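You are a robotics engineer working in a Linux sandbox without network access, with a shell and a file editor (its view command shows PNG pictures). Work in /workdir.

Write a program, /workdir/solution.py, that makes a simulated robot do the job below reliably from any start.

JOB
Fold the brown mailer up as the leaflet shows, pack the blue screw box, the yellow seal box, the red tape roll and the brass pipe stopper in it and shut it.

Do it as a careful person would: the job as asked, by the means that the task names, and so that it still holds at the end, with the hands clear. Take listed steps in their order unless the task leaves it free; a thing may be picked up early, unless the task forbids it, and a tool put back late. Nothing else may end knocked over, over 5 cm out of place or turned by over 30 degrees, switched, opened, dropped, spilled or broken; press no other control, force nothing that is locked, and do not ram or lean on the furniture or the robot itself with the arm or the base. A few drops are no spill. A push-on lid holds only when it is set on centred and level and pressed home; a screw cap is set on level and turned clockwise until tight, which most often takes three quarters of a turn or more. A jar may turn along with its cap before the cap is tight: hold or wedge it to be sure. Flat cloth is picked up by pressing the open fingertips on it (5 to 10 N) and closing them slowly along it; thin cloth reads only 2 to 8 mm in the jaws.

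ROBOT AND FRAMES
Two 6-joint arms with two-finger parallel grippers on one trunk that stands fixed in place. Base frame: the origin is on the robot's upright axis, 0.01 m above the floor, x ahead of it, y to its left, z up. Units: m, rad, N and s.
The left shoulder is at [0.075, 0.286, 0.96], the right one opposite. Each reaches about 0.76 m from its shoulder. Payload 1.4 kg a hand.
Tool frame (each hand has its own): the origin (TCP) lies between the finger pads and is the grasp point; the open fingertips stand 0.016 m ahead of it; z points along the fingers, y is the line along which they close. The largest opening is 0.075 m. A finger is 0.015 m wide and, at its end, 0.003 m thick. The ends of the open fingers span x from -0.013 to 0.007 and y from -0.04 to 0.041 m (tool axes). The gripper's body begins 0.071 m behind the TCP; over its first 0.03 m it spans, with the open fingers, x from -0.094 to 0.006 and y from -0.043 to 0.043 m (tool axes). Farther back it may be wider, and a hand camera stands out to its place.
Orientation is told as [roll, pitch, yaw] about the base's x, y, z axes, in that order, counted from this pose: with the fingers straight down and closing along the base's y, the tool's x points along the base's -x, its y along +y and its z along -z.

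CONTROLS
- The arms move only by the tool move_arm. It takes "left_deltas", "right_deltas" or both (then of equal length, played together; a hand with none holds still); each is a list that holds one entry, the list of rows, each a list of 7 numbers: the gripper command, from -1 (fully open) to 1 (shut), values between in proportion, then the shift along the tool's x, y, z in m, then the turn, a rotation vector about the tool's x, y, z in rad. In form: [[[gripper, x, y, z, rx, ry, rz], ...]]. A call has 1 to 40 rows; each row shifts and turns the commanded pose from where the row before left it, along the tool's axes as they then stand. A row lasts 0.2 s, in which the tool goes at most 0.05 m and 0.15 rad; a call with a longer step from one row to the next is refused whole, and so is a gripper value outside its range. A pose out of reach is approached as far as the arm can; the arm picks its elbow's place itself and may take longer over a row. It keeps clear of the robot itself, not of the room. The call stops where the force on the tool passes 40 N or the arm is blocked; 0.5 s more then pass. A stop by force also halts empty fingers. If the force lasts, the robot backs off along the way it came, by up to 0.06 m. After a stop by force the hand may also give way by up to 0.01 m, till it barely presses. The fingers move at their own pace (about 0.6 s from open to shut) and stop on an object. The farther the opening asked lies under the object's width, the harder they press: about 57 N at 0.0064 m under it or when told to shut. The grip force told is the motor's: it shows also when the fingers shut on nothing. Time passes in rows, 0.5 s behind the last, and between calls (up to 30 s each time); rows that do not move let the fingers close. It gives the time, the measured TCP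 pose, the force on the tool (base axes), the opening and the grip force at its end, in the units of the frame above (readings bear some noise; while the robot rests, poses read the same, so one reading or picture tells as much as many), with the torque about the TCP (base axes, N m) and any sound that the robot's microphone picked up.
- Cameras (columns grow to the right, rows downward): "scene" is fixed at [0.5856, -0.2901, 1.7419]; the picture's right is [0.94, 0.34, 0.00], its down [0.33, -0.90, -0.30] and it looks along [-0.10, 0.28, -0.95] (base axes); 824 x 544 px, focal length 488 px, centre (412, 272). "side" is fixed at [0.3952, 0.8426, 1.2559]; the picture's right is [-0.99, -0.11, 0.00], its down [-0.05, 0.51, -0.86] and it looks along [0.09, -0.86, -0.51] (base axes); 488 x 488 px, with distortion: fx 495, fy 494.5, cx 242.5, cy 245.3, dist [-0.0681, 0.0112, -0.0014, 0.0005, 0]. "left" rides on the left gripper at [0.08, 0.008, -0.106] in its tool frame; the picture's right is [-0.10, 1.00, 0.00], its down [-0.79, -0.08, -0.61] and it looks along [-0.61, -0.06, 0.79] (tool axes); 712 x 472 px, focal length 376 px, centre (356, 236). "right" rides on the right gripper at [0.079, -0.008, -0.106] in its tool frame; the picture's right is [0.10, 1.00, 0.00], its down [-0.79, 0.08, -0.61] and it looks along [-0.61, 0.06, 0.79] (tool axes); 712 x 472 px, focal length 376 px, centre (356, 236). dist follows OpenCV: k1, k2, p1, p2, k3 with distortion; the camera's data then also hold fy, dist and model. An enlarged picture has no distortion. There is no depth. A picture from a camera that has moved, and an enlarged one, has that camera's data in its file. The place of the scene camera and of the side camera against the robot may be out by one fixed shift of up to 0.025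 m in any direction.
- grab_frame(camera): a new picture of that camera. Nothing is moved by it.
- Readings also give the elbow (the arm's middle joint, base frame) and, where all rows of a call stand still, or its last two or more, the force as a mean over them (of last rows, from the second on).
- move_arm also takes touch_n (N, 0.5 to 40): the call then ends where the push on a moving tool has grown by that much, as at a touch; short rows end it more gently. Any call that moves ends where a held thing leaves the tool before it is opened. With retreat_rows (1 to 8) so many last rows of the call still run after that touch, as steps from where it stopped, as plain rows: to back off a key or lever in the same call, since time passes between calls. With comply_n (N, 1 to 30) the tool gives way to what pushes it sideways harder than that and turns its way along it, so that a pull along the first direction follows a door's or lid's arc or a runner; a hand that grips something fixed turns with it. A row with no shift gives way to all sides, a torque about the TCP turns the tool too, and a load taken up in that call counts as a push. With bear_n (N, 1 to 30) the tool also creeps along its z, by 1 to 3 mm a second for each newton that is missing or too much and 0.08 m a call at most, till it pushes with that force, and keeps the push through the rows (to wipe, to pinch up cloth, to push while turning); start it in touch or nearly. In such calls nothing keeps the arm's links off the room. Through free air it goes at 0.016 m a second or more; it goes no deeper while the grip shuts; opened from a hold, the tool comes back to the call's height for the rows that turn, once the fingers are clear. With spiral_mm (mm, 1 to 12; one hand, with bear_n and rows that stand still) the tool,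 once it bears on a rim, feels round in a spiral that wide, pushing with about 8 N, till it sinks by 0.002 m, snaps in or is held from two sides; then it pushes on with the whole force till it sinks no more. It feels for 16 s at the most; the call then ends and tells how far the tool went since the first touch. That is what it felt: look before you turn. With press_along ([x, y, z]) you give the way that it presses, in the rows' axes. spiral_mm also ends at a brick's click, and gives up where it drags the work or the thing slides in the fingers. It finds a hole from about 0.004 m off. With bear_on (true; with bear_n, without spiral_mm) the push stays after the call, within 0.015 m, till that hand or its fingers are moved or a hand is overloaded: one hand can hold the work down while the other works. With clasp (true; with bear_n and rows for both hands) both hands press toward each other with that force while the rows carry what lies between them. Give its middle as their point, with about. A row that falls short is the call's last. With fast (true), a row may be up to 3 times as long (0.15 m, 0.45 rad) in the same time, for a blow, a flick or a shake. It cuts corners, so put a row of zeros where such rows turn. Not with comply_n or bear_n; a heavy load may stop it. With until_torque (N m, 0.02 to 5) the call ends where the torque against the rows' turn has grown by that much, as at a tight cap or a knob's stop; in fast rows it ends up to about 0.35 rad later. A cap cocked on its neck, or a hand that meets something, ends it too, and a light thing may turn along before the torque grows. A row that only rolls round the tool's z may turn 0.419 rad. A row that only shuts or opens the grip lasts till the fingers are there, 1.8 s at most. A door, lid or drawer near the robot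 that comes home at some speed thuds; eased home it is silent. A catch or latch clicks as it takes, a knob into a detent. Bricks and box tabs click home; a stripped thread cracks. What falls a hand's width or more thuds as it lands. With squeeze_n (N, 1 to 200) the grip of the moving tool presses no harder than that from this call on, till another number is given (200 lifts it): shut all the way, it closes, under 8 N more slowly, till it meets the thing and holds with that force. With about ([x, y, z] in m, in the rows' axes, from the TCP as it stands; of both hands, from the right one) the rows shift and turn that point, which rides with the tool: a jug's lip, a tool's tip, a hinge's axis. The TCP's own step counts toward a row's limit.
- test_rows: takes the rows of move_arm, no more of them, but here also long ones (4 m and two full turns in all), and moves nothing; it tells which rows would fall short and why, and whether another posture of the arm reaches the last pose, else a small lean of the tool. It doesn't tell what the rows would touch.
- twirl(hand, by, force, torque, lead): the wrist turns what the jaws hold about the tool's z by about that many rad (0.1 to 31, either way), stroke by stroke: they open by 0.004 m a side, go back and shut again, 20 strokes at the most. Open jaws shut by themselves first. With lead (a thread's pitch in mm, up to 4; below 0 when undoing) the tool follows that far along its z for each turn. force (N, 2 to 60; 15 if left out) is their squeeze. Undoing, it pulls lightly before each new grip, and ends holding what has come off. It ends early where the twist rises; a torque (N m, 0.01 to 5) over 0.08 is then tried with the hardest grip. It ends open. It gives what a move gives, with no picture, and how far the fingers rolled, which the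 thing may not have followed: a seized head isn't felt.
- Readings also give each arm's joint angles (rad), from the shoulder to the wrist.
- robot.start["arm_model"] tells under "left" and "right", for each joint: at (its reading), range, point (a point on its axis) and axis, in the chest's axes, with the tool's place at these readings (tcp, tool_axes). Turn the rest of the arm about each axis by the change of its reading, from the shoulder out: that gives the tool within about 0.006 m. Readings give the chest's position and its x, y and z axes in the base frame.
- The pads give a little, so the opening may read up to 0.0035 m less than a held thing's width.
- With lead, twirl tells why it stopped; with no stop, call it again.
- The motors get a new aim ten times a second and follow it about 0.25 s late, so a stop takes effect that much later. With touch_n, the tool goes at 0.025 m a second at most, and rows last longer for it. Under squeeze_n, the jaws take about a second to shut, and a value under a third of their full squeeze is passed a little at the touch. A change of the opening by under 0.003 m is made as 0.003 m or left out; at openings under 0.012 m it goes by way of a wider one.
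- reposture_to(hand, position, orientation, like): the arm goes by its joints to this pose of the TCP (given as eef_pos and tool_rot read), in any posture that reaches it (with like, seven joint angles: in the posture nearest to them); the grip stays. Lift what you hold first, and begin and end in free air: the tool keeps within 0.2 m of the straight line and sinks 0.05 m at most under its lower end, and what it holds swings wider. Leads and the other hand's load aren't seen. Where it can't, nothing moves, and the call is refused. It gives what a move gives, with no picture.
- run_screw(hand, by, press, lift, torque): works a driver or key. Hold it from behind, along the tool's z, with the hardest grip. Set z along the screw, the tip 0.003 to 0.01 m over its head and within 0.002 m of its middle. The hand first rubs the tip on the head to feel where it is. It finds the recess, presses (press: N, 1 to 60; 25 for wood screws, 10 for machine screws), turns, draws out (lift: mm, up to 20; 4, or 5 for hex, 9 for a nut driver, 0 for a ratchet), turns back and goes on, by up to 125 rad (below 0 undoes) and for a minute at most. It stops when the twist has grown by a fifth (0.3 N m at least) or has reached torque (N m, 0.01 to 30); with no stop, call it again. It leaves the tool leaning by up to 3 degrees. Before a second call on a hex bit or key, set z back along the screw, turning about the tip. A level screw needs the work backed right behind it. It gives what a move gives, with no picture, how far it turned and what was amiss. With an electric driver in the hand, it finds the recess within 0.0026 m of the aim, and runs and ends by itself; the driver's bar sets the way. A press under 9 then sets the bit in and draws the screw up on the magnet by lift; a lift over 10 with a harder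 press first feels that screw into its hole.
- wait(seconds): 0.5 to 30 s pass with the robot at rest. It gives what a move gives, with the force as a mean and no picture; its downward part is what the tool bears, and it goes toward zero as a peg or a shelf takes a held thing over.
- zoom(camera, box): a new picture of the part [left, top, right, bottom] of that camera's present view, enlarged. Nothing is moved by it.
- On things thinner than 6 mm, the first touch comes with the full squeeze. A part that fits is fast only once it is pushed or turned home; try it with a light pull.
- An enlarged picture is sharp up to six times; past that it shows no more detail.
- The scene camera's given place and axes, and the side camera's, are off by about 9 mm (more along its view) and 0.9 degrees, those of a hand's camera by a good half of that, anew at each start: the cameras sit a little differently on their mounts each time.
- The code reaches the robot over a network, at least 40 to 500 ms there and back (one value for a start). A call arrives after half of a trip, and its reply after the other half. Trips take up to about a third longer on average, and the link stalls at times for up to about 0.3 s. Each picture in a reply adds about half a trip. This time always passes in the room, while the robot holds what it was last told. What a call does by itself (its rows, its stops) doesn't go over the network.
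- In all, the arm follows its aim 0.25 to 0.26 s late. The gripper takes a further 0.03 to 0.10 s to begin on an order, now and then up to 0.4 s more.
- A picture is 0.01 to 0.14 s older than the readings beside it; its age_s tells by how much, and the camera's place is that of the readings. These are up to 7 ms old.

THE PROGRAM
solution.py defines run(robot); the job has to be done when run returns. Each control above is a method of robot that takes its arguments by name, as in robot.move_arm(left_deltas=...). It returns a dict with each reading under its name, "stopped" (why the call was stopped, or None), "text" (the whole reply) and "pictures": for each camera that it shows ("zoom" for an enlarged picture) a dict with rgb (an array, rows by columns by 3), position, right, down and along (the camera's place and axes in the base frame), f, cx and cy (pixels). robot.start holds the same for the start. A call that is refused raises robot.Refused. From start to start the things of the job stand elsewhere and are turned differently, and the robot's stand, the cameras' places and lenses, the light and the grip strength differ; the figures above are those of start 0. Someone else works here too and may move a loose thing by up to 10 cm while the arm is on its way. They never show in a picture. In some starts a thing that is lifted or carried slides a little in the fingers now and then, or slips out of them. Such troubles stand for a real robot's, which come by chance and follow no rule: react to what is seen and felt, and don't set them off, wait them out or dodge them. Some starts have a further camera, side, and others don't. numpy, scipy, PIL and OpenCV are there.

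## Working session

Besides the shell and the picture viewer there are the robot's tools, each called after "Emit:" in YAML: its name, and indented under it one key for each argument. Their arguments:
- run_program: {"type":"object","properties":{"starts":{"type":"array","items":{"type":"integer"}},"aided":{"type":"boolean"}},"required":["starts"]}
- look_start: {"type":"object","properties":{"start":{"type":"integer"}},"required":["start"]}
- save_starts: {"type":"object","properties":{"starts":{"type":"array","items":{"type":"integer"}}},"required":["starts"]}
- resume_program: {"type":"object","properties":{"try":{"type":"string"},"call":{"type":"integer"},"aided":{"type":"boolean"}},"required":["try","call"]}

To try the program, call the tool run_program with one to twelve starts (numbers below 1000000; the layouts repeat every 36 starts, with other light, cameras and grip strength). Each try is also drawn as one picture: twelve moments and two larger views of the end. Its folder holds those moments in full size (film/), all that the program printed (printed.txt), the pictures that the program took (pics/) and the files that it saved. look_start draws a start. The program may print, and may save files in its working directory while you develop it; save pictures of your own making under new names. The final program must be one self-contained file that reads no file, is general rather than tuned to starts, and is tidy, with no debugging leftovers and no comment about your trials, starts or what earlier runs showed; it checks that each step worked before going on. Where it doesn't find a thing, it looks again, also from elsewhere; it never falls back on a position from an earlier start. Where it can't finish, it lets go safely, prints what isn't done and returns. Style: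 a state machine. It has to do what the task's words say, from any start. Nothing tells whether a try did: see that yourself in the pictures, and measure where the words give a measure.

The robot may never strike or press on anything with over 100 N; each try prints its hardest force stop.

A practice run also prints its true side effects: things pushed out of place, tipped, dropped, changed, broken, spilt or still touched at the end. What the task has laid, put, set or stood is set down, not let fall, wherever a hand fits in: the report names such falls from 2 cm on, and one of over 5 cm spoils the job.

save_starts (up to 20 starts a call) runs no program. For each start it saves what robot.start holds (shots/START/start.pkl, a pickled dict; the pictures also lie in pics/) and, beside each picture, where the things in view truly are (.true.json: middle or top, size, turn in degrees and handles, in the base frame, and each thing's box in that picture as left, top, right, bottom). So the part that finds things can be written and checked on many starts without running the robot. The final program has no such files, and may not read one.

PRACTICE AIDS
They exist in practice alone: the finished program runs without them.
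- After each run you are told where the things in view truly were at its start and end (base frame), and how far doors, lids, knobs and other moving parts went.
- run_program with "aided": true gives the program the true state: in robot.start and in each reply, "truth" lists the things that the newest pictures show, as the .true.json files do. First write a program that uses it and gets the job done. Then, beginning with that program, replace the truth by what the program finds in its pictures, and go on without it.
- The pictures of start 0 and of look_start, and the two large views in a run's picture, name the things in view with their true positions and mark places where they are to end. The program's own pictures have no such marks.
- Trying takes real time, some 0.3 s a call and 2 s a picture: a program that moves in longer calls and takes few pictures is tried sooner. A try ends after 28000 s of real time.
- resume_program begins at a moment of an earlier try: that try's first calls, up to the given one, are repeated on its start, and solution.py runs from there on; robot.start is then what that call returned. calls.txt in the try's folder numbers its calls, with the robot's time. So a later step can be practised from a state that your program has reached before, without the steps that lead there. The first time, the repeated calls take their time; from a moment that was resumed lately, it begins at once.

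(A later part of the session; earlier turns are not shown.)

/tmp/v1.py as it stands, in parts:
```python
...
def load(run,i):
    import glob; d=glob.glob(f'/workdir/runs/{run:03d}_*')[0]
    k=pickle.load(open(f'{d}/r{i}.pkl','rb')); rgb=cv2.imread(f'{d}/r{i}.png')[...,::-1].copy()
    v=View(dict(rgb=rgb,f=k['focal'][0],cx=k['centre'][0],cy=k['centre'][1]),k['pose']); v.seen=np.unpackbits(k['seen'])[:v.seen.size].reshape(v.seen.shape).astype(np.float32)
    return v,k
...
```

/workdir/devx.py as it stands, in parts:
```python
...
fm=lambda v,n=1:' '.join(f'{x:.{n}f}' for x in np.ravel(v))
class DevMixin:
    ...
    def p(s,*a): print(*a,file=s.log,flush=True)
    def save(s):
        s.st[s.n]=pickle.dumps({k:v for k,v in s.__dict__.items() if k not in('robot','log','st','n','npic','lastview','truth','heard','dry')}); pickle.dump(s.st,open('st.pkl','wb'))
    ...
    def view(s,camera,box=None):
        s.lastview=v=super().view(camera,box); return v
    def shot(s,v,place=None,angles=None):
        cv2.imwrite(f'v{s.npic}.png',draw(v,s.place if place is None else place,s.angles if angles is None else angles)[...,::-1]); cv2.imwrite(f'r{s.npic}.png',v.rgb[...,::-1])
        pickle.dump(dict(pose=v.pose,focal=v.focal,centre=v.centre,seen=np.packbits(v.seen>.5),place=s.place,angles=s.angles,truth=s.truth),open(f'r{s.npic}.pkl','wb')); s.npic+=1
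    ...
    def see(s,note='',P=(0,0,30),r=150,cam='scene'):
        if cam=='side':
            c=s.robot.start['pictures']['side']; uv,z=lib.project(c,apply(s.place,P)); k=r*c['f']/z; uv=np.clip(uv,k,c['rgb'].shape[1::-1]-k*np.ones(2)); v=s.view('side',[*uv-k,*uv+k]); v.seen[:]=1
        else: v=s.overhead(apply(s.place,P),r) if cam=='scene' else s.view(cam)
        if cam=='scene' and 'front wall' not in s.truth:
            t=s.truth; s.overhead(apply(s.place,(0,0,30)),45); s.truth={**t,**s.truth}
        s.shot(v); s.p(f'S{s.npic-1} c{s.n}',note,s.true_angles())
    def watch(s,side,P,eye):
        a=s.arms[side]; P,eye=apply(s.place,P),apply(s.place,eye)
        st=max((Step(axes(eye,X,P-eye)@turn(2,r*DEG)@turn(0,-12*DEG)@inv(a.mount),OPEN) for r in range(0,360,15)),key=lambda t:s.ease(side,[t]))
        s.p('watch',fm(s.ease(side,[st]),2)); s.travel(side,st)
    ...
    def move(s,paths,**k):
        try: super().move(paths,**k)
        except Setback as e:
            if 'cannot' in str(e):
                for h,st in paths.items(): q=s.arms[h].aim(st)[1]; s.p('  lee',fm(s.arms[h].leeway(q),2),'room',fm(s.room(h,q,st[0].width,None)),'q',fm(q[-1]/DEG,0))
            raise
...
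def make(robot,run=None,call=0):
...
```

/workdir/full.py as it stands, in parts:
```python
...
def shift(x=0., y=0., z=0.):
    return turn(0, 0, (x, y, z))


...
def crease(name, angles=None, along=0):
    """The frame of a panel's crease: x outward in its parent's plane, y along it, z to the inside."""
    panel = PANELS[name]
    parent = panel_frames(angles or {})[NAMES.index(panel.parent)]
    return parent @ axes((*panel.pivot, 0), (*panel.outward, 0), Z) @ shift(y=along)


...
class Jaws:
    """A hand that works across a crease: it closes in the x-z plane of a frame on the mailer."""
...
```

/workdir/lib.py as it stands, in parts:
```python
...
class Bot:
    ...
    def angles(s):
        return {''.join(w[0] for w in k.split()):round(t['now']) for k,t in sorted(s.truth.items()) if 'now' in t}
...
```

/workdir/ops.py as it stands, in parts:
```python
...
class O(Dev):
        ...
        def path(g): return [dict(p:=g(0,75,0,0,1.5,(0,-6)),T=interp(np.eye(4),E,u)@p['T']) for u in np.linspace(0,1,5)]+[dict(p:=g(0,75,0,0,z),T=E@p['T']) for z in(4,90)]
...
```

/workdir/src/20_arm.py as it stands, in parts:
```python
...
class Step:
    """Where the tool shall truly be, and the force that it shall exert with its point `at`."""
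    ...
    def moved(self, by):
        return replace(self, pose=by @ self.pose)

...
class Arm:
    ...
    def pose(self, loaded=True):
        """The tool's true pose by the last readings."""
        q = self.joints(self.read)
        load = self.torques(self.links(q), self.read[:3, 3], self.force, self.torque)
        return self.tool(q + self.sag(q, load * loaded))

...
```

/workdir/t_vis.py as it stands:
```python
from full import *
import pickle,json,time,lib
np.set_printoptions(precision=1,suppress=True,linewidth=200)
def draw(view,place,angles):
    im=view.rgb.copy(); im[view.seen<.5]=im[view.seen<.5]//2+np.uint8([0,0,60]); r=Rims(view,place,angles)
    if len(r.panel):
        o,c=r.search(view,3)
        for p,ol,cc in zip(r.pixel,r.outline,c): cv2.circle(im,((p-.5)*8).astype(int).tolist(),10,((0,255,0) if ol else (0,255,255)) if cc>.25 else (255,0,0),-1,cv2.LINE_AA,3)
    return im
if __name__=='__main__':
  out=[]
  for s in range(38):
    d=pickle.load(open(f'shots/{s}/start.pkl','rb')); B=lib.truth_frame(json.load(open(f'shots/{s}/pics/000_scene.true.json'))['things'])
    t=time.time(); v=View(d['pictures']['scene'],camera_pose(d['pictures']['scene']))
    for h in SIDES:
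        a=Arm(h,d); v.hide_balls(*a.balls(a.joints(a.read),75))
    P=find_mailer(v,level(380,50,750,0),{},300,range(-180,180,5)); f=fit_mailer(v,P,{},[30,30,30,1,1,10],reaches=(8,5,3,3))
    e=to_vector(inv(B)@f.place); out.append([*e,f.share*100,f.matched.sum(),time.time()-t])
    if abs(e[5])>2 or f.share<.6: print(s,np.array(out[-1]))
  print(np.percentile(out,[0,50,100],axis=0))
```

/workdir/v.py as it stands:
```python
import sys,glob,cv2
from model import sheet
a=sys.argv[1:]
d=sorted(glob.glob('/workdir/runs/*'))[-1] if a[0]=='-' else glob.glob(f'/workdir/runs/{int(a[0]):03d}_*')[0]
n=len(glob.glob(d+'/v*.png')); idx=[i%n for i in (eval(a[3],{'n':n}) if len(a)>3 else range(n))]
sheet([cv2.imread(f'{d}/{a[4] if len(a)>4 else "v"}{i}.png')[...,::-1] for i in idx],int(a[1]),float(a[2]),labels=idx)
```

Emit:
resume_program:
  try: "047_start33"
  call: 203
  aided: true

```text
start 33: the program ran to its end; ended at 535 s after 21 calls; force stops 0; side effects: order box left back ear is still touched; picture: runs/050_start33/film.png
truly, at the start (base frame, m): brown mailer middle [0.355, 0.037, 0.753], turned -67.0 degrees; blue screw box middle [0.567, -0.235, 0.764], turned 122.0 degrees; brown mailer inside top [0.359, 0.039, 0.755], turned -67.0 degrees; yellow seal box middle [0.546, -0.317, 0.764], turned 122.0 degrees; red tape roll middle [0.655, -0.261, 0.764], turned 118.0 degrees; brass pipe stopper middle [0.627, -0.192, 0.766], turned 118.0 degrees; brown mailer front wall middle [0.274, 0.002, 0.753], turned to 0.0 degrees (shut 90.0, open 0.0); brown mailer left front ear middle [0.23, 0.109, 0.753], turned to -0.0 degrees (shut 90.0, open 0.0); brown mailer left outer wall middle [0.306, 0.153, 0.753], turned to -0.0 degrees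 (shut 90.0, open 0.0); brown mailer left wall top middle [0.292, 0.186, 0.753], turned to 0.0 degrees (shut 90.0, open 0.0); brown mailer right front ear middle [0.32, -0.103, 0.753], turned to -0.0 degrees (shut 90.0, open 0.0); brown mailer back wall middle [0.438, 0.072, 0.753], turned to -0.0 degrees (shut 90.0, open 0.0); brown mailer left inner wall middle [0.279, 0.219, 0.753], turned to 0.0 degrees (shut 90.0, open 0.0); brown mailer left back ear middle [0.391, 0.177, 0.753], turned to 0.0 degrees (shut 90.0, open 0.0); brown mailer right outer wall middle [0.405, -0.079, 0.753], turned to -0.0 degrees (shut 90.0, open 0.0); brown mailer right inner wall middle [0.432, -0.145, 0.753], turned to 0.0 degrees (shut 90.0, open 0.0)
truly, at the end (base frame, m): brown mailer middle [0.436, 0.102, 0.753], turned -81.0 degrees; blue screw box middle [0.567, -0.235, 0.764], turned 122.0 degrees; brown mailer inside top [0.44, 0.102, 0.755], turned -81.0 degrees; yellow seal box middle [0.546, -0.317, 0.764], turned 122.0 degrees; red tape roll middle [0.655, -0.261, 0.764], turned 118.0 degrees; brass pipe stopper middle [0.627, -0.192, 0.766], turned 118.0 degrees; brown mailer left back ear middle [0.454, 0.199, 0.785], turned to 82.1 degrees (shut 90.0, open 0.0); brown mailer right inner wall middle [0.453, -0.002, 0.825], turned to 69.3 degrees (shut 90.0, open 0.0); brown mailer left front ear middle [0.386, 0.189, 0.788], turned to 81.5 degrees (shut 90.0, open 0.0); brown mailer left outer wall middle [0.417, 0.226, 0.754], turned to 0.3 degrees (shut 90.0, open 0.0); brown mailer right front ear middle [0.415, 0.004, 0.788], turned to 82.5 degrees (shut 90.0, open 0.0); brown mailer right wall top middle [0.457, -0.03, 0.808], turned to 34.2 degrees (shut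 90.0, open 0.0); brown mailer left wall top middle [0.412, 0.262, 0.754], turned to 0.3 degrees (shut 90.0, open 0.0); brown mailer right outer wall middle [0.454, -0.01, 0.779], turned to 51.7 degrees (shut 90.0, open 0.0); brown mailer left lid wing middle [0.482, 0.216, 0.873], turned to 0.1 degrees (shut 90.0, open 0.0); brown mailer right back ear middle [0.482, 0.018, 0.785], turned to 89.5 degrees (shut 90.0, open 0.0)
truly, parts that move: brown mailer front wall turns from 90 (shut) to 0 (open) degrees: 0 at the start, 0 to 82 on the way, 82 at the end; brown mailer left front ear turns from 90 (shut) to 0 (open) degrees: -0 at the start, -0 to 82.4 on the way, 81.5 at the end; brown mailer left outer wall turns from 90 (shut) to 0 (open) degrees: -0 at the start, -0 to 0.3 on the way, 0.3 at the end; brown mailer left wall top turns from 90 (shut) to 0 (open) degrees: 0 at the start, 0 to 0.3 on the way, 0.3 at the end; brown mailer right front ear turns from 90 (shut) to 0 (open) degrees: -0 at the start, -0 to 90.4 on the way, 82.5 at the end; brown mailer back wall turns from 90 (shut) to 0 (open) degrees: -0 at the start, -0 to -0 on the way, -0 at the end; brown mailer left inner wall turns from 90 (shut) to 0 (open) degrees: 0 at the start, 0 to 23 on the way, 23 at the end; brown mailer left back ear turns from 90 (shut) to 0 (open) degrees: 0 at the start, 0 to 90.6 on the way, 82.1 at the end
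```

```bash
cd /workdir && ./lg 170; python3 v.py - 3 0.62 "[-3,-2,-1]" r
```

```text
 c204 run in -12.1 -10.4 31.3 out -0.7 31.2 a-0.5 w11.4 F 1 -1 0
ease lee 0.97 trunk 76 oth 42 card -2:rfe/17@1 q 41 104 -3 122 34 43 105 -5 122 34
  c205 STOP stopped in row 2 (right hand): the held thing left the tool; the commanded pose is now the measured one
 c206 run in -7.8 24.6 20.3 out 4.0 20.6 a1.4 w11.8 F 2 -6 6
S0 c208 22 L -1 1 21 lbe83 lfe82 liw23 rfe90 riw121 row90 rwt57
 c209 run in -7.6 27.7 19.0 out 4.2 19.4 a1.8 w11.8 F 3 -7 14
S1 c211 16 L -1 0 21 lbe83 lfe82 liw23 rfe90 riw120 row90 rwt59
 c212 run in -7.3 29.8 21.1 out 4.5 21.6 a2.5 w11.8 F 3 -10 29
S2 c214 12 L 1 0 20 lbe83 lfe82 liw23 rfe90 riw118 row90 rwt62
 c215 run in -6.8 29.5 20.0 out 5.4 20.3 a1.6 w12.2 F 2 -2 0
S3 c217 22 L -2 0 22 lbe82 lfe82 liw23 rfe90 riw118 row90 rwt61
 c218 run in -24.6 32.9 25.0 out 15.7 25.3 a0.4 w40.3 F -1 -0 1
S4 c220 open L -2 -0 23 lbe82 lfe82 liw23 rfe89 riw110 row89 rwt51
 c221 run in -40.4 0.8 92.7 out 34.5 92.6 a-0.0 w74.9 F -1 1 -0
S5 c223 off L -2 1 23 lbe82 lfe82 rfe82 riw69 row52 rwt34
S6 c224  lbe82 lfe82 rbe90 rfe82 riw69 row52 rwt34
```

View /workdir/pics/m.png

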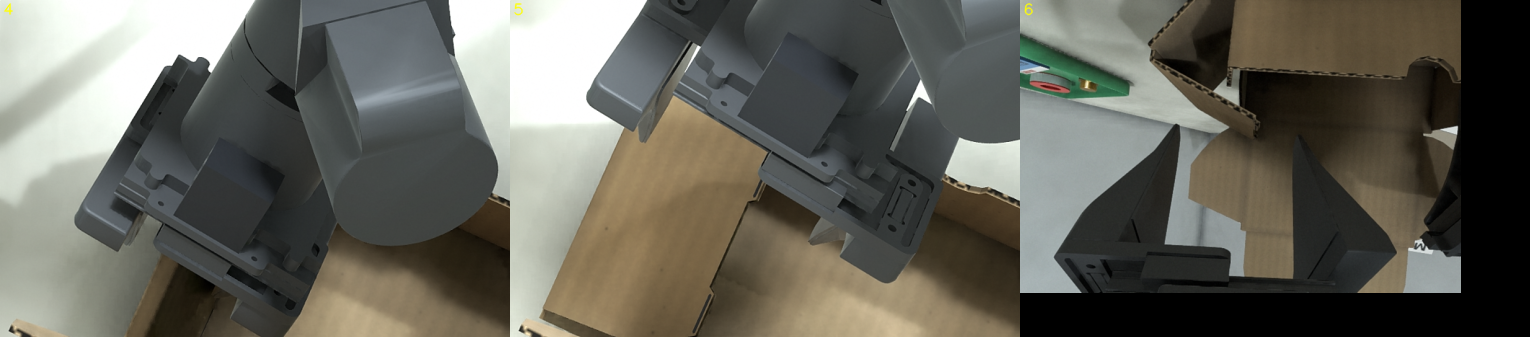

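```bash
cd /workdir && cat > solution.py <<'E'
import sys; sys.path.insert(0,'/workdir')
from devx import *
def run(robot):
    c=make(robot,50,214); c.verbose=1
    c.see('',cam='right'); c.see('',(60,0,40),110,cam='side'); c.see('',cam='left')
    v=c.view('right',[256,0,456,133]); c.shot(v); v=c.view('right',[256,100,456,233]); c.shot(v);  v=c.view('right',[256,200,456,333]); c.shot(v)
E
true
```

```text
(no output)
```

Emit:
resume_program:
  try: "050_start33"
  call: 214
  aided: true

```text
start 33: the program ran to its end; ended at 530 s after 6 calls; force stops 0; side effects: order box left back ear is still touched; order box right side is still touched; order box right inner is still touched; order box right roll is still touched; picture: runs/051_start33/film.png
truly, at the start (base frame, m): brown mailer middle [0.355, 0.037, 0.753], turned -67.0 degrees; blue screw box middle [0.567, -0.235, 0.764], turned 122.0 degrees; brown mailer inside top [0.359, 0.039, 0.755], turned -67.0 degrees; yellow seal box middle [0.546, -0.317, 0.764], turned 122.0 degrees; red tape roll middle [0.655, -0.261, 0.764], turned 118.0 degrees; brass pipe stopper middle [0.627, -0.192, 0.766], turned 118.0 degrees; brown mailer front wall middle [0.274, 0.002, 0.753], turned to 0.0 degrees (shut 90.0, open 0.0); brown mailer left front ear middle [0.23, 0.109, 0.753], turned to -0.0 degrees (shut 90.0, open 0.0); brown mailer left outer wall middle [0.306, 0.153, 0.753], turned to -0.0 degrees (shut 90.0, open 0.0); brown mailer left wall top middle [0.292, 0.186, 0.753], turned to 0.0 degrees (shut 90.0, open 0.0); brown mailer right front ear middle [0.32, -0.103, 0.753], turned to -0.0 degrees (shut 90.0, open 0.0); brown mailer back wall middle [0.438, 0.072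, 0.753], turned to -0.0 degrees (shut 90.0, open 0.0); brown mailer left inner wall middle [0.279, 0.219, 0.753], turned to 0.0 degrees (shut 90.0, open 0.0); brown mailer left back ear middle [0.391, 0.177, 0.753], turned to 0.0 degrees (shut 90.0, open 0.0); brown mailer right outer wall middle [0.405, -0.079, 0.753], turned to -0.0 degrees (shut 90.0, open 0.0); brown mailer right inner wall middle [0.432, -0.145, 0.753], turned to 0.0 degrees (shut 90.0, open 0.0)
truly, at the end (base frame, m): brown mailer middle [0.435, 0.102, 0.753], turned -82.0 degrees; blue screw box middle [0.567, -0.235, 0.764], turned 122.0 degrees; brown mailer inside top [0.439, 0.103, 0.755], turned -82.0 degrees; yellow seal box middle [0.546, -0.317, 0.764], turned 122.0 degrees; red tape roll middle [0.655, -0.261, 0.764], turned 118.0 degrees; brass pipe stopper middle [0.627, -0.192, 0.766], turned 118.0 degrees; brown mailer right outer wall middle [0.449, 0.01, 0.786], turned to 90.4 degrees (shut 90.0, open 0.0); brown mailer right inner wall middle [0.448, 0.016, 0.79], turned to 117.9 degrees (shut 90.0, open 0.0); brown mailer left back ear middle [0.454, 0.199, 0.785], turned to 82.7 degrees (shut 90.0, open 0.0); brown mailer right front ear middle [0.413, 0.008, 0.788], turned to 90.0 degrees (shut 90.0, open 0.0); brown mailer right wall top middle [0.448, 0.013, 0.82], turned to 61.8 degrees (shut 90.0, open 0.0); brown mailer left front ear middle [0.386, 0.19, 0.788], turned to 81.5 degrees (shut 90.0, open 0.0); brown mailer left outer wall middle [0.417, 0.227, 0.754], turned to 0.3 degrees (shut 90.0, open 0.0); brown mailer left wall top middle [0.412, 0.262, 0.754], turned to 0.3 degrees (shut 90.0, open 0.0); brown mailer left lid wing middle [0.482, 0.216, 0.873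], turned to 0.1 degrees (shut 90.0, open 0.0); brown mailer left inner wall middle [0.407, 0.295, 0.767], turned to 23.0 degrees (shut 90.0, open 0.0)
truly, parts that move: brown mailer front wall turns from 90 (shut) to 0 (open) degrees: 0 at the start, 0 to 82 on the way, 82 at the end; brown mailer left front ear turns from 90 (shut) to 0 (open) degrees: -0 at the start, -0 to 82.4 on the way, 81.5 at the end; brown mailer left outer wall turns from 90 (shut) to 0 (open) degrees: -0 at the start, -0 to 0.3 on the way, 0.3 at the end; brown mailer left wall top turns from 90 (shut) to 0 (open) degrees: 0 at the start, 0 to 0.3 on the way, 0.3 at the end; brown mailer right front ear turns from 90 (shut) to 0 (open) degrees: -0 at the start, -0 to 90.4 on the way, 90 at the end; brown mailer back wall turns from 90 (shut) to 0 (open) degrees: -0 at the start, -0 to 88.4 on the way, 88.4 at the end; brown mailer left inner wall turns from 90 (shut) to 0 (open) degrees: 0 at the start, 0 to 23 on the way, 23 at the end; brown mailer left back ear turns from 90 (shut) to 0 (open) degrees: 0 at the start, 0 to 90.6 on the way, 82.7 at the end
```

```bash
cd /workdir && ./lg 170; python3 v.py - 3 0.62 "range(n)" r
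```

```text
S0 c215  bw88 lbe83 lfe82 liw23 rfe90 riw118 row90
S1 c216  fw82 lbe83 lfe82 liw23 rfe90 riw118 row90
S2 c217  fw82 lbe83 lfe82 liw23 rfe90 riw118 row90
```

View /workdir/pics/m.png

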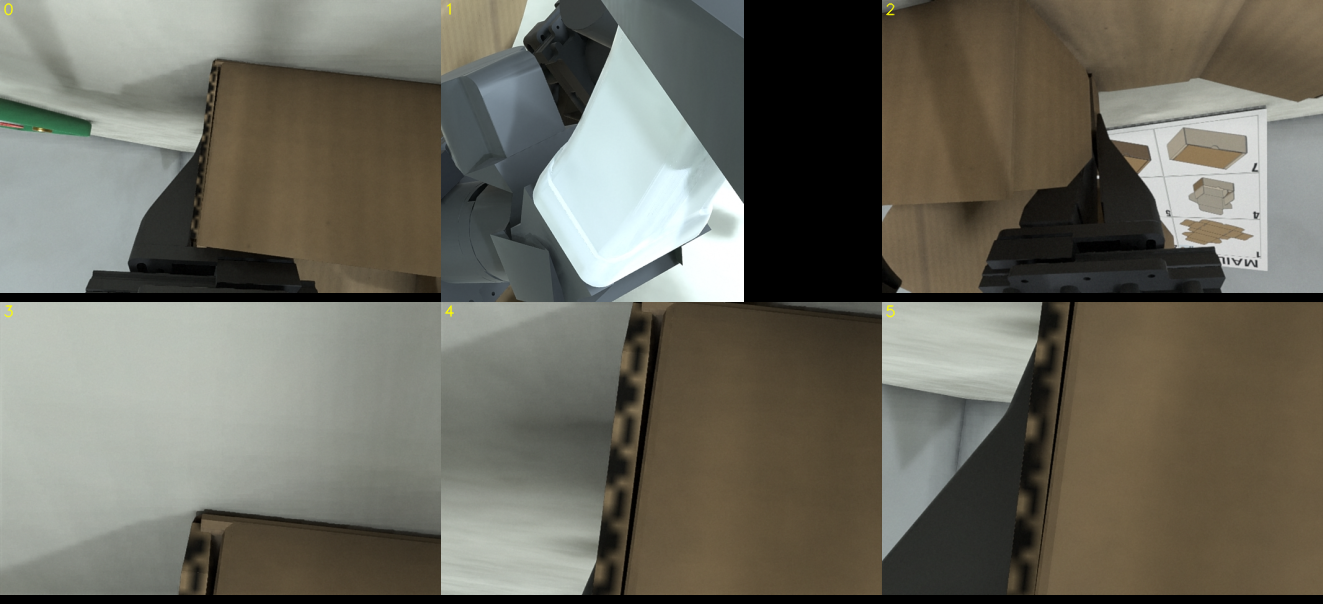

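```bash
cd /workdir && python3 - <<'E'
import pickle,glob,numpy as np
for f in ('051_start33/r0','050_start33/r2','049_start33/r3','036_start33/r0'):
    k=pickle.load(open(f'/workdir/runs/{f}.pkl','rb'))
    for n,t in k['truth'].items():
        if n in('brown mailer','right inner wall','right wall top','right outer wall','right front ear'): print(n,{a:b for a,b in t.items() if a not in('name','box','shut','open')})
    print()
E
ls runs/00[1-5]*/pics | head -70 | tr '\n' ' '
```

```text
brown mailer {'centre': [0.435, 0.102, 0.753], 'size': [0.186, 0.113, 0.003], 'yaw': -82.0, 'tilt': 0, 'foot_top_z': [0.752, 0.755]}
right outer wall {'centre': [0.449, 0.01, 0.786], 'moves': 'turns', 'axis': [-0.99, -0.14, 0.0], 'pivot': [0.449, 0.01, 0.753], 'now': 90.4, 'shut_open': [90.0, 0.0]}
right inner wall {'centre': [0.448, 0.016, 0.79], 'handles': [[0.448, 0.016, 0.765]], 'moves': 'turns', 'axis': [-0.99, -0.14, 0.0], 'pivot': [0.448, 0.016, 0.822], 'now': 118.0, 'shut_open': [90.0, 0.0]}
right front ear {'centre': [0.413, 0.008, 0.788], 'handles': [[0.432, 0.011, 0.787]], 'moves': 'turns', 'axis': [-0.14, -0.02, 0.99], 'pivot': [0.388, 0.004, 0.786], 'now': 90.0, 'shut_open': [90.0, 0.0]}

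brown mailer {'centre': [0.435, 0.102, 0.753], 'size': [0.186, 0.113, 0.003], 'yaw': -82.0, 'tilt': 0, 'foot_top_z': [0.752, 0.755]}
right outer wall {'centre': [0.449, 0.01, 0.786], 'moves': 'turns', 'axis': [-0.99, -0.14, 0.0], 'pivot': [0.449, 0.01, 0.753], 'now': 90.4, 'shut_open': [90.0, 0.0]}
right inner wall {'centre': [0.448, 0.016, 0.79], 'handles': [[0.448, 0.016, 0.765]], 'moves': 'turns', 'axis': [-0.99, -0.14, 0.0], 'pivot': [0.448, 0.016, 0.822], 'now': 118.0, 'shut_open': [90.0, 0.0]}
right front ear {'centre': [0.413, 0.008, 0.788], 'handles': [[0.432, 0.011, 0.787]], 'moves': 'turns', 'axis': [-0.14, -0.02, 0.99], 'pivot': [0.388, 0.004, 0.786], 'now': 90.0, 'shut_open': [90.0, 0.0]}
right wall top {'centre': [0.448, 0.013, 0.82], 'moves': 'turns', 'axis': [-0.99, -0.14, 0.0], 'pivot': [0.449, 0.01, 0.818], 'now': 61.6, 'shut_open': [90.0, 0.0]}

brown mailer {'centre': [0.425, 0.108, 0.754], 'size': [0.186, 0.113, 0.003], 'yaw': -90.0, 'tilt': 0, 'foot_top_z': [0.752, 0.755]}
right front ear {'centre': [0.388, 0.019, 0.788], 'handles': [[0.408, 0.018, 0.787]], 'moves': 'turns', 'axis': [-0.14, 0.0, 0.99], 'pivot': [0.363, 0.019, 0.786], 'now': 90.0, 'shut_open': [90.0, 0.0]}
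right outer wall {'centre': [0.424, 0.015, 0.786], 'moves': 'turns', 'axis': [-1.0, 0.0, 0.0], 'pivot': [0.424, 0.015, 0.754], 'now': 90.4, 'shut_open': [90.0, 0.0]}
right inner wall {'centre': [0.424, 0.022, 0.789], 'handles': [[0.424, 0.021, 0.765]], 'moves': 'turns', 'axis': [-1.0, 0.0, 0.0], 'pivot': [0.424, 0.022, 0.821], 'now': 111.4, 'shut_open': [90.0, 0.0]}
right wall top {'centre': [0.424, 0.019, 0.82], 'moves': 'turns', 'axis': [-1.0, 0.0, 0.0], 'pivot': [0.424, 0.015, 0.819], 'now': 68.6, 'shut_open': [90.0, 0.0]}


runs/003_start5/pics: 000_left.json 000_left.png 000_right.json 000_right.png 000_scene.json 000_scene.png 000_side.json 000_side.png 001_zoom.json 001_zoom.png 002_zoom.json 002_zoom.png 003_zoom.json 003_zoom.png 004_zoom.json 004_zoom.png 005_zoom.json 005_zoom.png 009_left.json 009_left.png  runs/004_start0/pics: 000_left.json 000_left.png 000_right.json 000_right.png 000_scene.json 000_scene.png 000_side.json 000_side.png 002_zoom.json 002_zoom.png 005_zoom.json 005_zoom.png 007_zoom.json 007_zoom.png 008_left.json 008_left.png 011_zoom.json 011_zoom.png 013_zoom.json 013_zoom.png 016_zoom.json 016_zoom.png  runs/005_start2/pics: 000_left.json 000_left.png 000_right.json 000_right.png 000_scene.json 000_scene.png 000_side.json 000_side.png 002_scene.json 002_scene.png 003_zoom.json 003_zoom.png 004_zoom.json 004_zoom.png 005_zoom.json 005_zoom.png 006_zoom.json 006_zoom.png 007_zoom.json 007_zoom.png 008_zoom.json 008_zoom.png 009_zoom.json 
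```

```bash
cd /workdir && cat > solution.py <<'E'
import sys; sys.path.insert(0,'/workdir')
from devx import *
def run(robot):
    c=make(robot,47,203); c.verbose=1
    j=Jaws(c,'right',crease('right outer wall',along=0),-1,25)
    see=lambda n:c.see(n+' M '+fm(c.arms['right'].torque@c.place[:3,:3],1),cam='left')
    try:
        j.move([j(-10,24,-1,-22,36,(-3,-3)),j(0,12,-1,-10,33,(-2,-3))],pace=4)
        j.move([j(0,12,0,-3.5,12,y=15)]); j.move([j(0,9,0,-3.5,12,(0,-8),0,y=15)]*3)
        c.angles.update({'right outer wall':90,'right wall top':90,'right inner wall':90})
        l=c.arms['left']; s=Step(l.pose(),40); c.move({'left':[s,s,s.moved(shift(z=80))]})
        c.watch('left',(85,0,10),(-120,-40,150)); see('0')
        for t in (10,18,26):
            j.move([j(t,9,0,-3.5,12,(0,-18),0,y=15)]*2,spin=3); see(f'{t}')
        j.move([j(0,9,0,-3.5,12,(0,-8),0,y=15)]*2); see('back')
        j.move([j(0,40,0,-3.5,12,y=15)]*3); see('open')
    except Setback as e: c.p('SETBACK',e); c.see()
    c.save()
E
python3 dry.py | tail -3
```

```text
watch 0.82
dry ok 213 0
```

Emit:
resume_program:
  try: "047_start33"
  call: 203
  aided: true

```text
start 33: the program ran to its end; ended at 531 s after 7 calls; force stops 0; side effects: order box right side is still touched; order box right inner is still touched; picture: runs/052_start33/film.png
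truly, at the start (base frame, m): brown mailer middle [0.355, 0.037, 0.753], turned -67.0 degrees; blue screw box middle [0.567, -0.235, 0.764], turned 122.0 degrees; brown mailer inside top [0.359, 0.039, 0.755], turned -67.0 degrees; yellow seal box middle [0.546, -0.317, 0.764], turned 122.0 degrees; red tape roll middle [0.655, -0.261, 0.764], turned 118.0 degrees; brass pipe stopper middle [0.627, -0.192, 0.766], turned 118.0 degrees; brown mailer front wall middle [0.274, 0.002, 0.753], turned to 0.0 degrees (shut 90.0, open 0.0); brown mailer left front ear middle [0.23, 0.109, 0.753], turned to -0.0 degrees (shut 90.0, open 0.0); brown mailer left outer wall middle [0.306, 0.153, 0.753], turned to -0.0 degrees (shut 90.0, open 0.0); brown mailer left wall top middle [0.292, 0.186, 0.753], turned to 0.0 degrees (shut 90.0, open 0.0); brown mailer right front ear middle [0.32, -0.103, 0.753], turned to -0.0 degrees (shut 90.0, open 0.0); brown mailer back wall middle [0.438, 0.072, 0.753], turned to -0.0 degrees (shut 90.0, open 0.0); brown mailer left inner wall middle [0.279, 0.219, 0.753], turned to 0.0 degrees (shut 90.0, open 0.0); brown mailer left back ear middle [0.391, 0.177, 0.753], turned to 0.0 degrees (shut 90.0, open 0.0); brown mailer right outer wall middle [0.405, -0.079, 0.753], turned to -0.0 degrees (shut 90.0, open 0.0); brown mailer right inner wall middle [0.432, -0.145, 0.753], turned to 0.0 degrees (shut 90.0, open 0.0)
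truly, at the end (base frame, m): brown mailer middle [0.429, 0.104, 0.754], turned -86.0 degrees; blue screw box middle [0.567, -0.235, 0.764], turned 122.0 degrees; yellow seal box middle [0.546, -0.317, 0.764], turned 122.0 degrees; red tape roll middle [0.655, -0.261, 0.764], turned 118.0 degrees; brass pipe stopper middle [0.627, -0.192, 0.766], turned 118.0 degrees; brown mailer right outer wall middle [0.435, 0.011, 0.786], turned to 90.4 degrees (shut 90.0, open 0.0); brown mailer right inner wall middle [0.435, 0.017, 0.79], turned to 120.8 degrees (shut 90.0, open 0.0); brown mailer right front ear middle [0.399, 0.012, 0.788], turned to 90.0 degrees (shut 90.0, open 0.0); brown mailer right wall top middle [0.435, 0.014, 0.82], turned to 58.8 degrees (shut 90.0, open 0.0); brown mailer right back ear middle [0.467, 0.017, 0.785], turned to 89.9 degrees (shut 90.0, open 0.0); brown mailer front wall middle [0.368, 0.1, 0.785], turned to 82.1 degrees (shut 90.0, open 0.0); brown mailer left front ear middle [0.386, 0.197, 0.788], turned to 77.6 degrees (shut 90.0, open 0.0); brown mailer lid middle [0.492, 0.108, 0.873], turned to -3.0 degrees (shut 90.0, open 0.0); brown mailer left back ear middle [0.455, 0.198, 0.786], turned to 86.5 degrees (shut 90.0, open 0.0); brown mailer back wall middle [0.486, 0.108, 0.786], turned to 88.1 degrees (shut 90.0, open 0.0); brown mailer right lid wing middle [0.499, 0.003, 0.873], turned to 0.1 degrees (shut 90.0, open 0.0)
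truly, parts that move: brown mailer front wall turns from 90 (shut) to 0 (open) degrees: 0 at the start, 0 to 82.1 on the way, 82.1 at the end; brown mailer left front ear turns from 90 (shut) to 0 (open) degrees: -0 at the start, -0 to 82.4 on the way, 77.6 at the end; brown mailer left outer wall turns from 90 (shut) to 0 (open) degrees: -0 at the start, -0 to 0.3 on the way, 0.3 at the end; brown mailer left wall top turns from 90 (shut) to 0 (open) degrees: 0 at the start, 0 to 0.3 on the way, 0.3 at the end; brown mailer right front ear turns from 90 (shut) to 0 (open) degrees: -0 at the start, -0 to 90.4 on the way, 90 at the end; brown mailer back wall turns from 90 (shut) to 0 (open) degrees: -0 at the start, -0 to 88.1 on the way, 88.1 at the end; brown mailer left inner wall turns from 90 (shut) to 0 (open) degrees: 0 at the start, 0 to 0 on the way, 0 at the end; brown mailer left back ear turns from 90 (shut) to 0 (open) degrees: 0 at the start, 0 to 90.6 on the way, 86.5 at the end
```

```bash
cd /workdir && ./lg 170; python3 v.py - 3 0.62 "range(n)" r
```

```text
 c204 run in -10.8 -10.2 30.5 out 1.4 30.4 a-0.4 w12.2 F 3 -2 -0
  c205 STOP stopped in row 1 (right hand): the held thing left the tool; the commanded pose is now the measured one
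 c206 run in -10.3 3.5 14.8 out 1.5 14.8 a0.0 w11.8 F 0 -4 4
 c207 run in -8.6 5.3 15.6 out -0.2 15.6 a0.1 w8.4 F -1 -2 18
watch 0.82
  c209 !! left hand out of reach, approached as far as the arm can: row 11 (row 11: the arm would meet the other arm; short by 0.006 m and 0.07 rad)
SETBACK a pose was out of reach
S0 c210  bw88 fw82 lbe86 lfe78 l-3 rbe90 rfe90 riw121 row90 rwt59
```

View /workdir/pics/m.png

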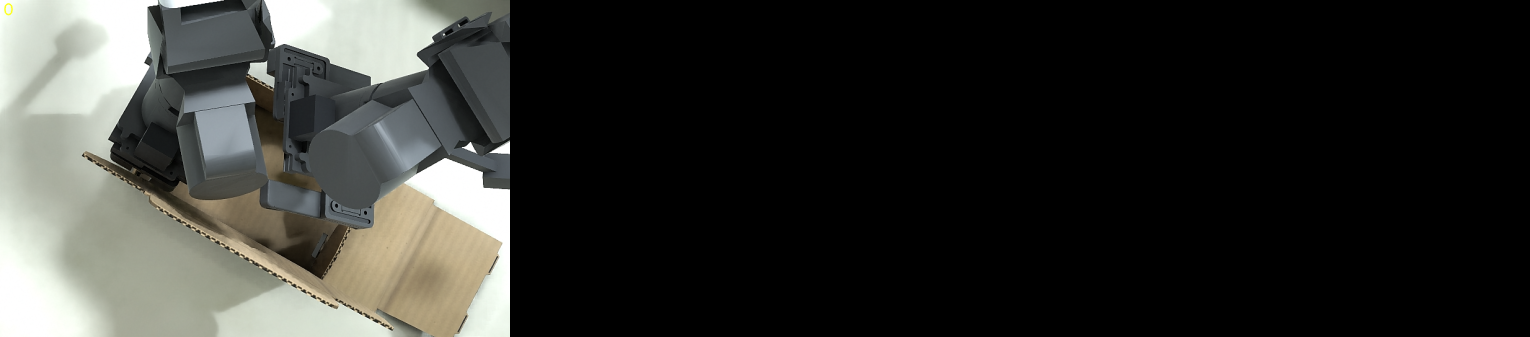

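```bash
cd /workdir && ls && wc -l src/*.py devx.py solution.py
```

```text
__pycache__
bodyfit.py
build.py
cal33.pkl
calfit.py
dev.py
devx.py
dry.py
feas.py
flex.pkl
flexfit.py
full.py
gfit.py
gfit2.py
guard.pkl
guard0.pkl
kin.py
lg
lib.py
model.py
mont.py
ops.py
pic.py
pics
pnp.py
pnp5.pkl
prim.py
rect.py
runs
search.py
shots
solution.py
src
st.py
start0
t_vis.py
tab.py
tab2.py
tips.py
top.py
top2.py
v.py
  108 src/10_geometry.py
  140 src/20_arm.py
  136 src/30_mailer.py
  211 src/40_vision.py
  222 src/50_cell.py
  406 src/60_hands.py
  104 devx.py
   18 solution.py
 1345 total
```

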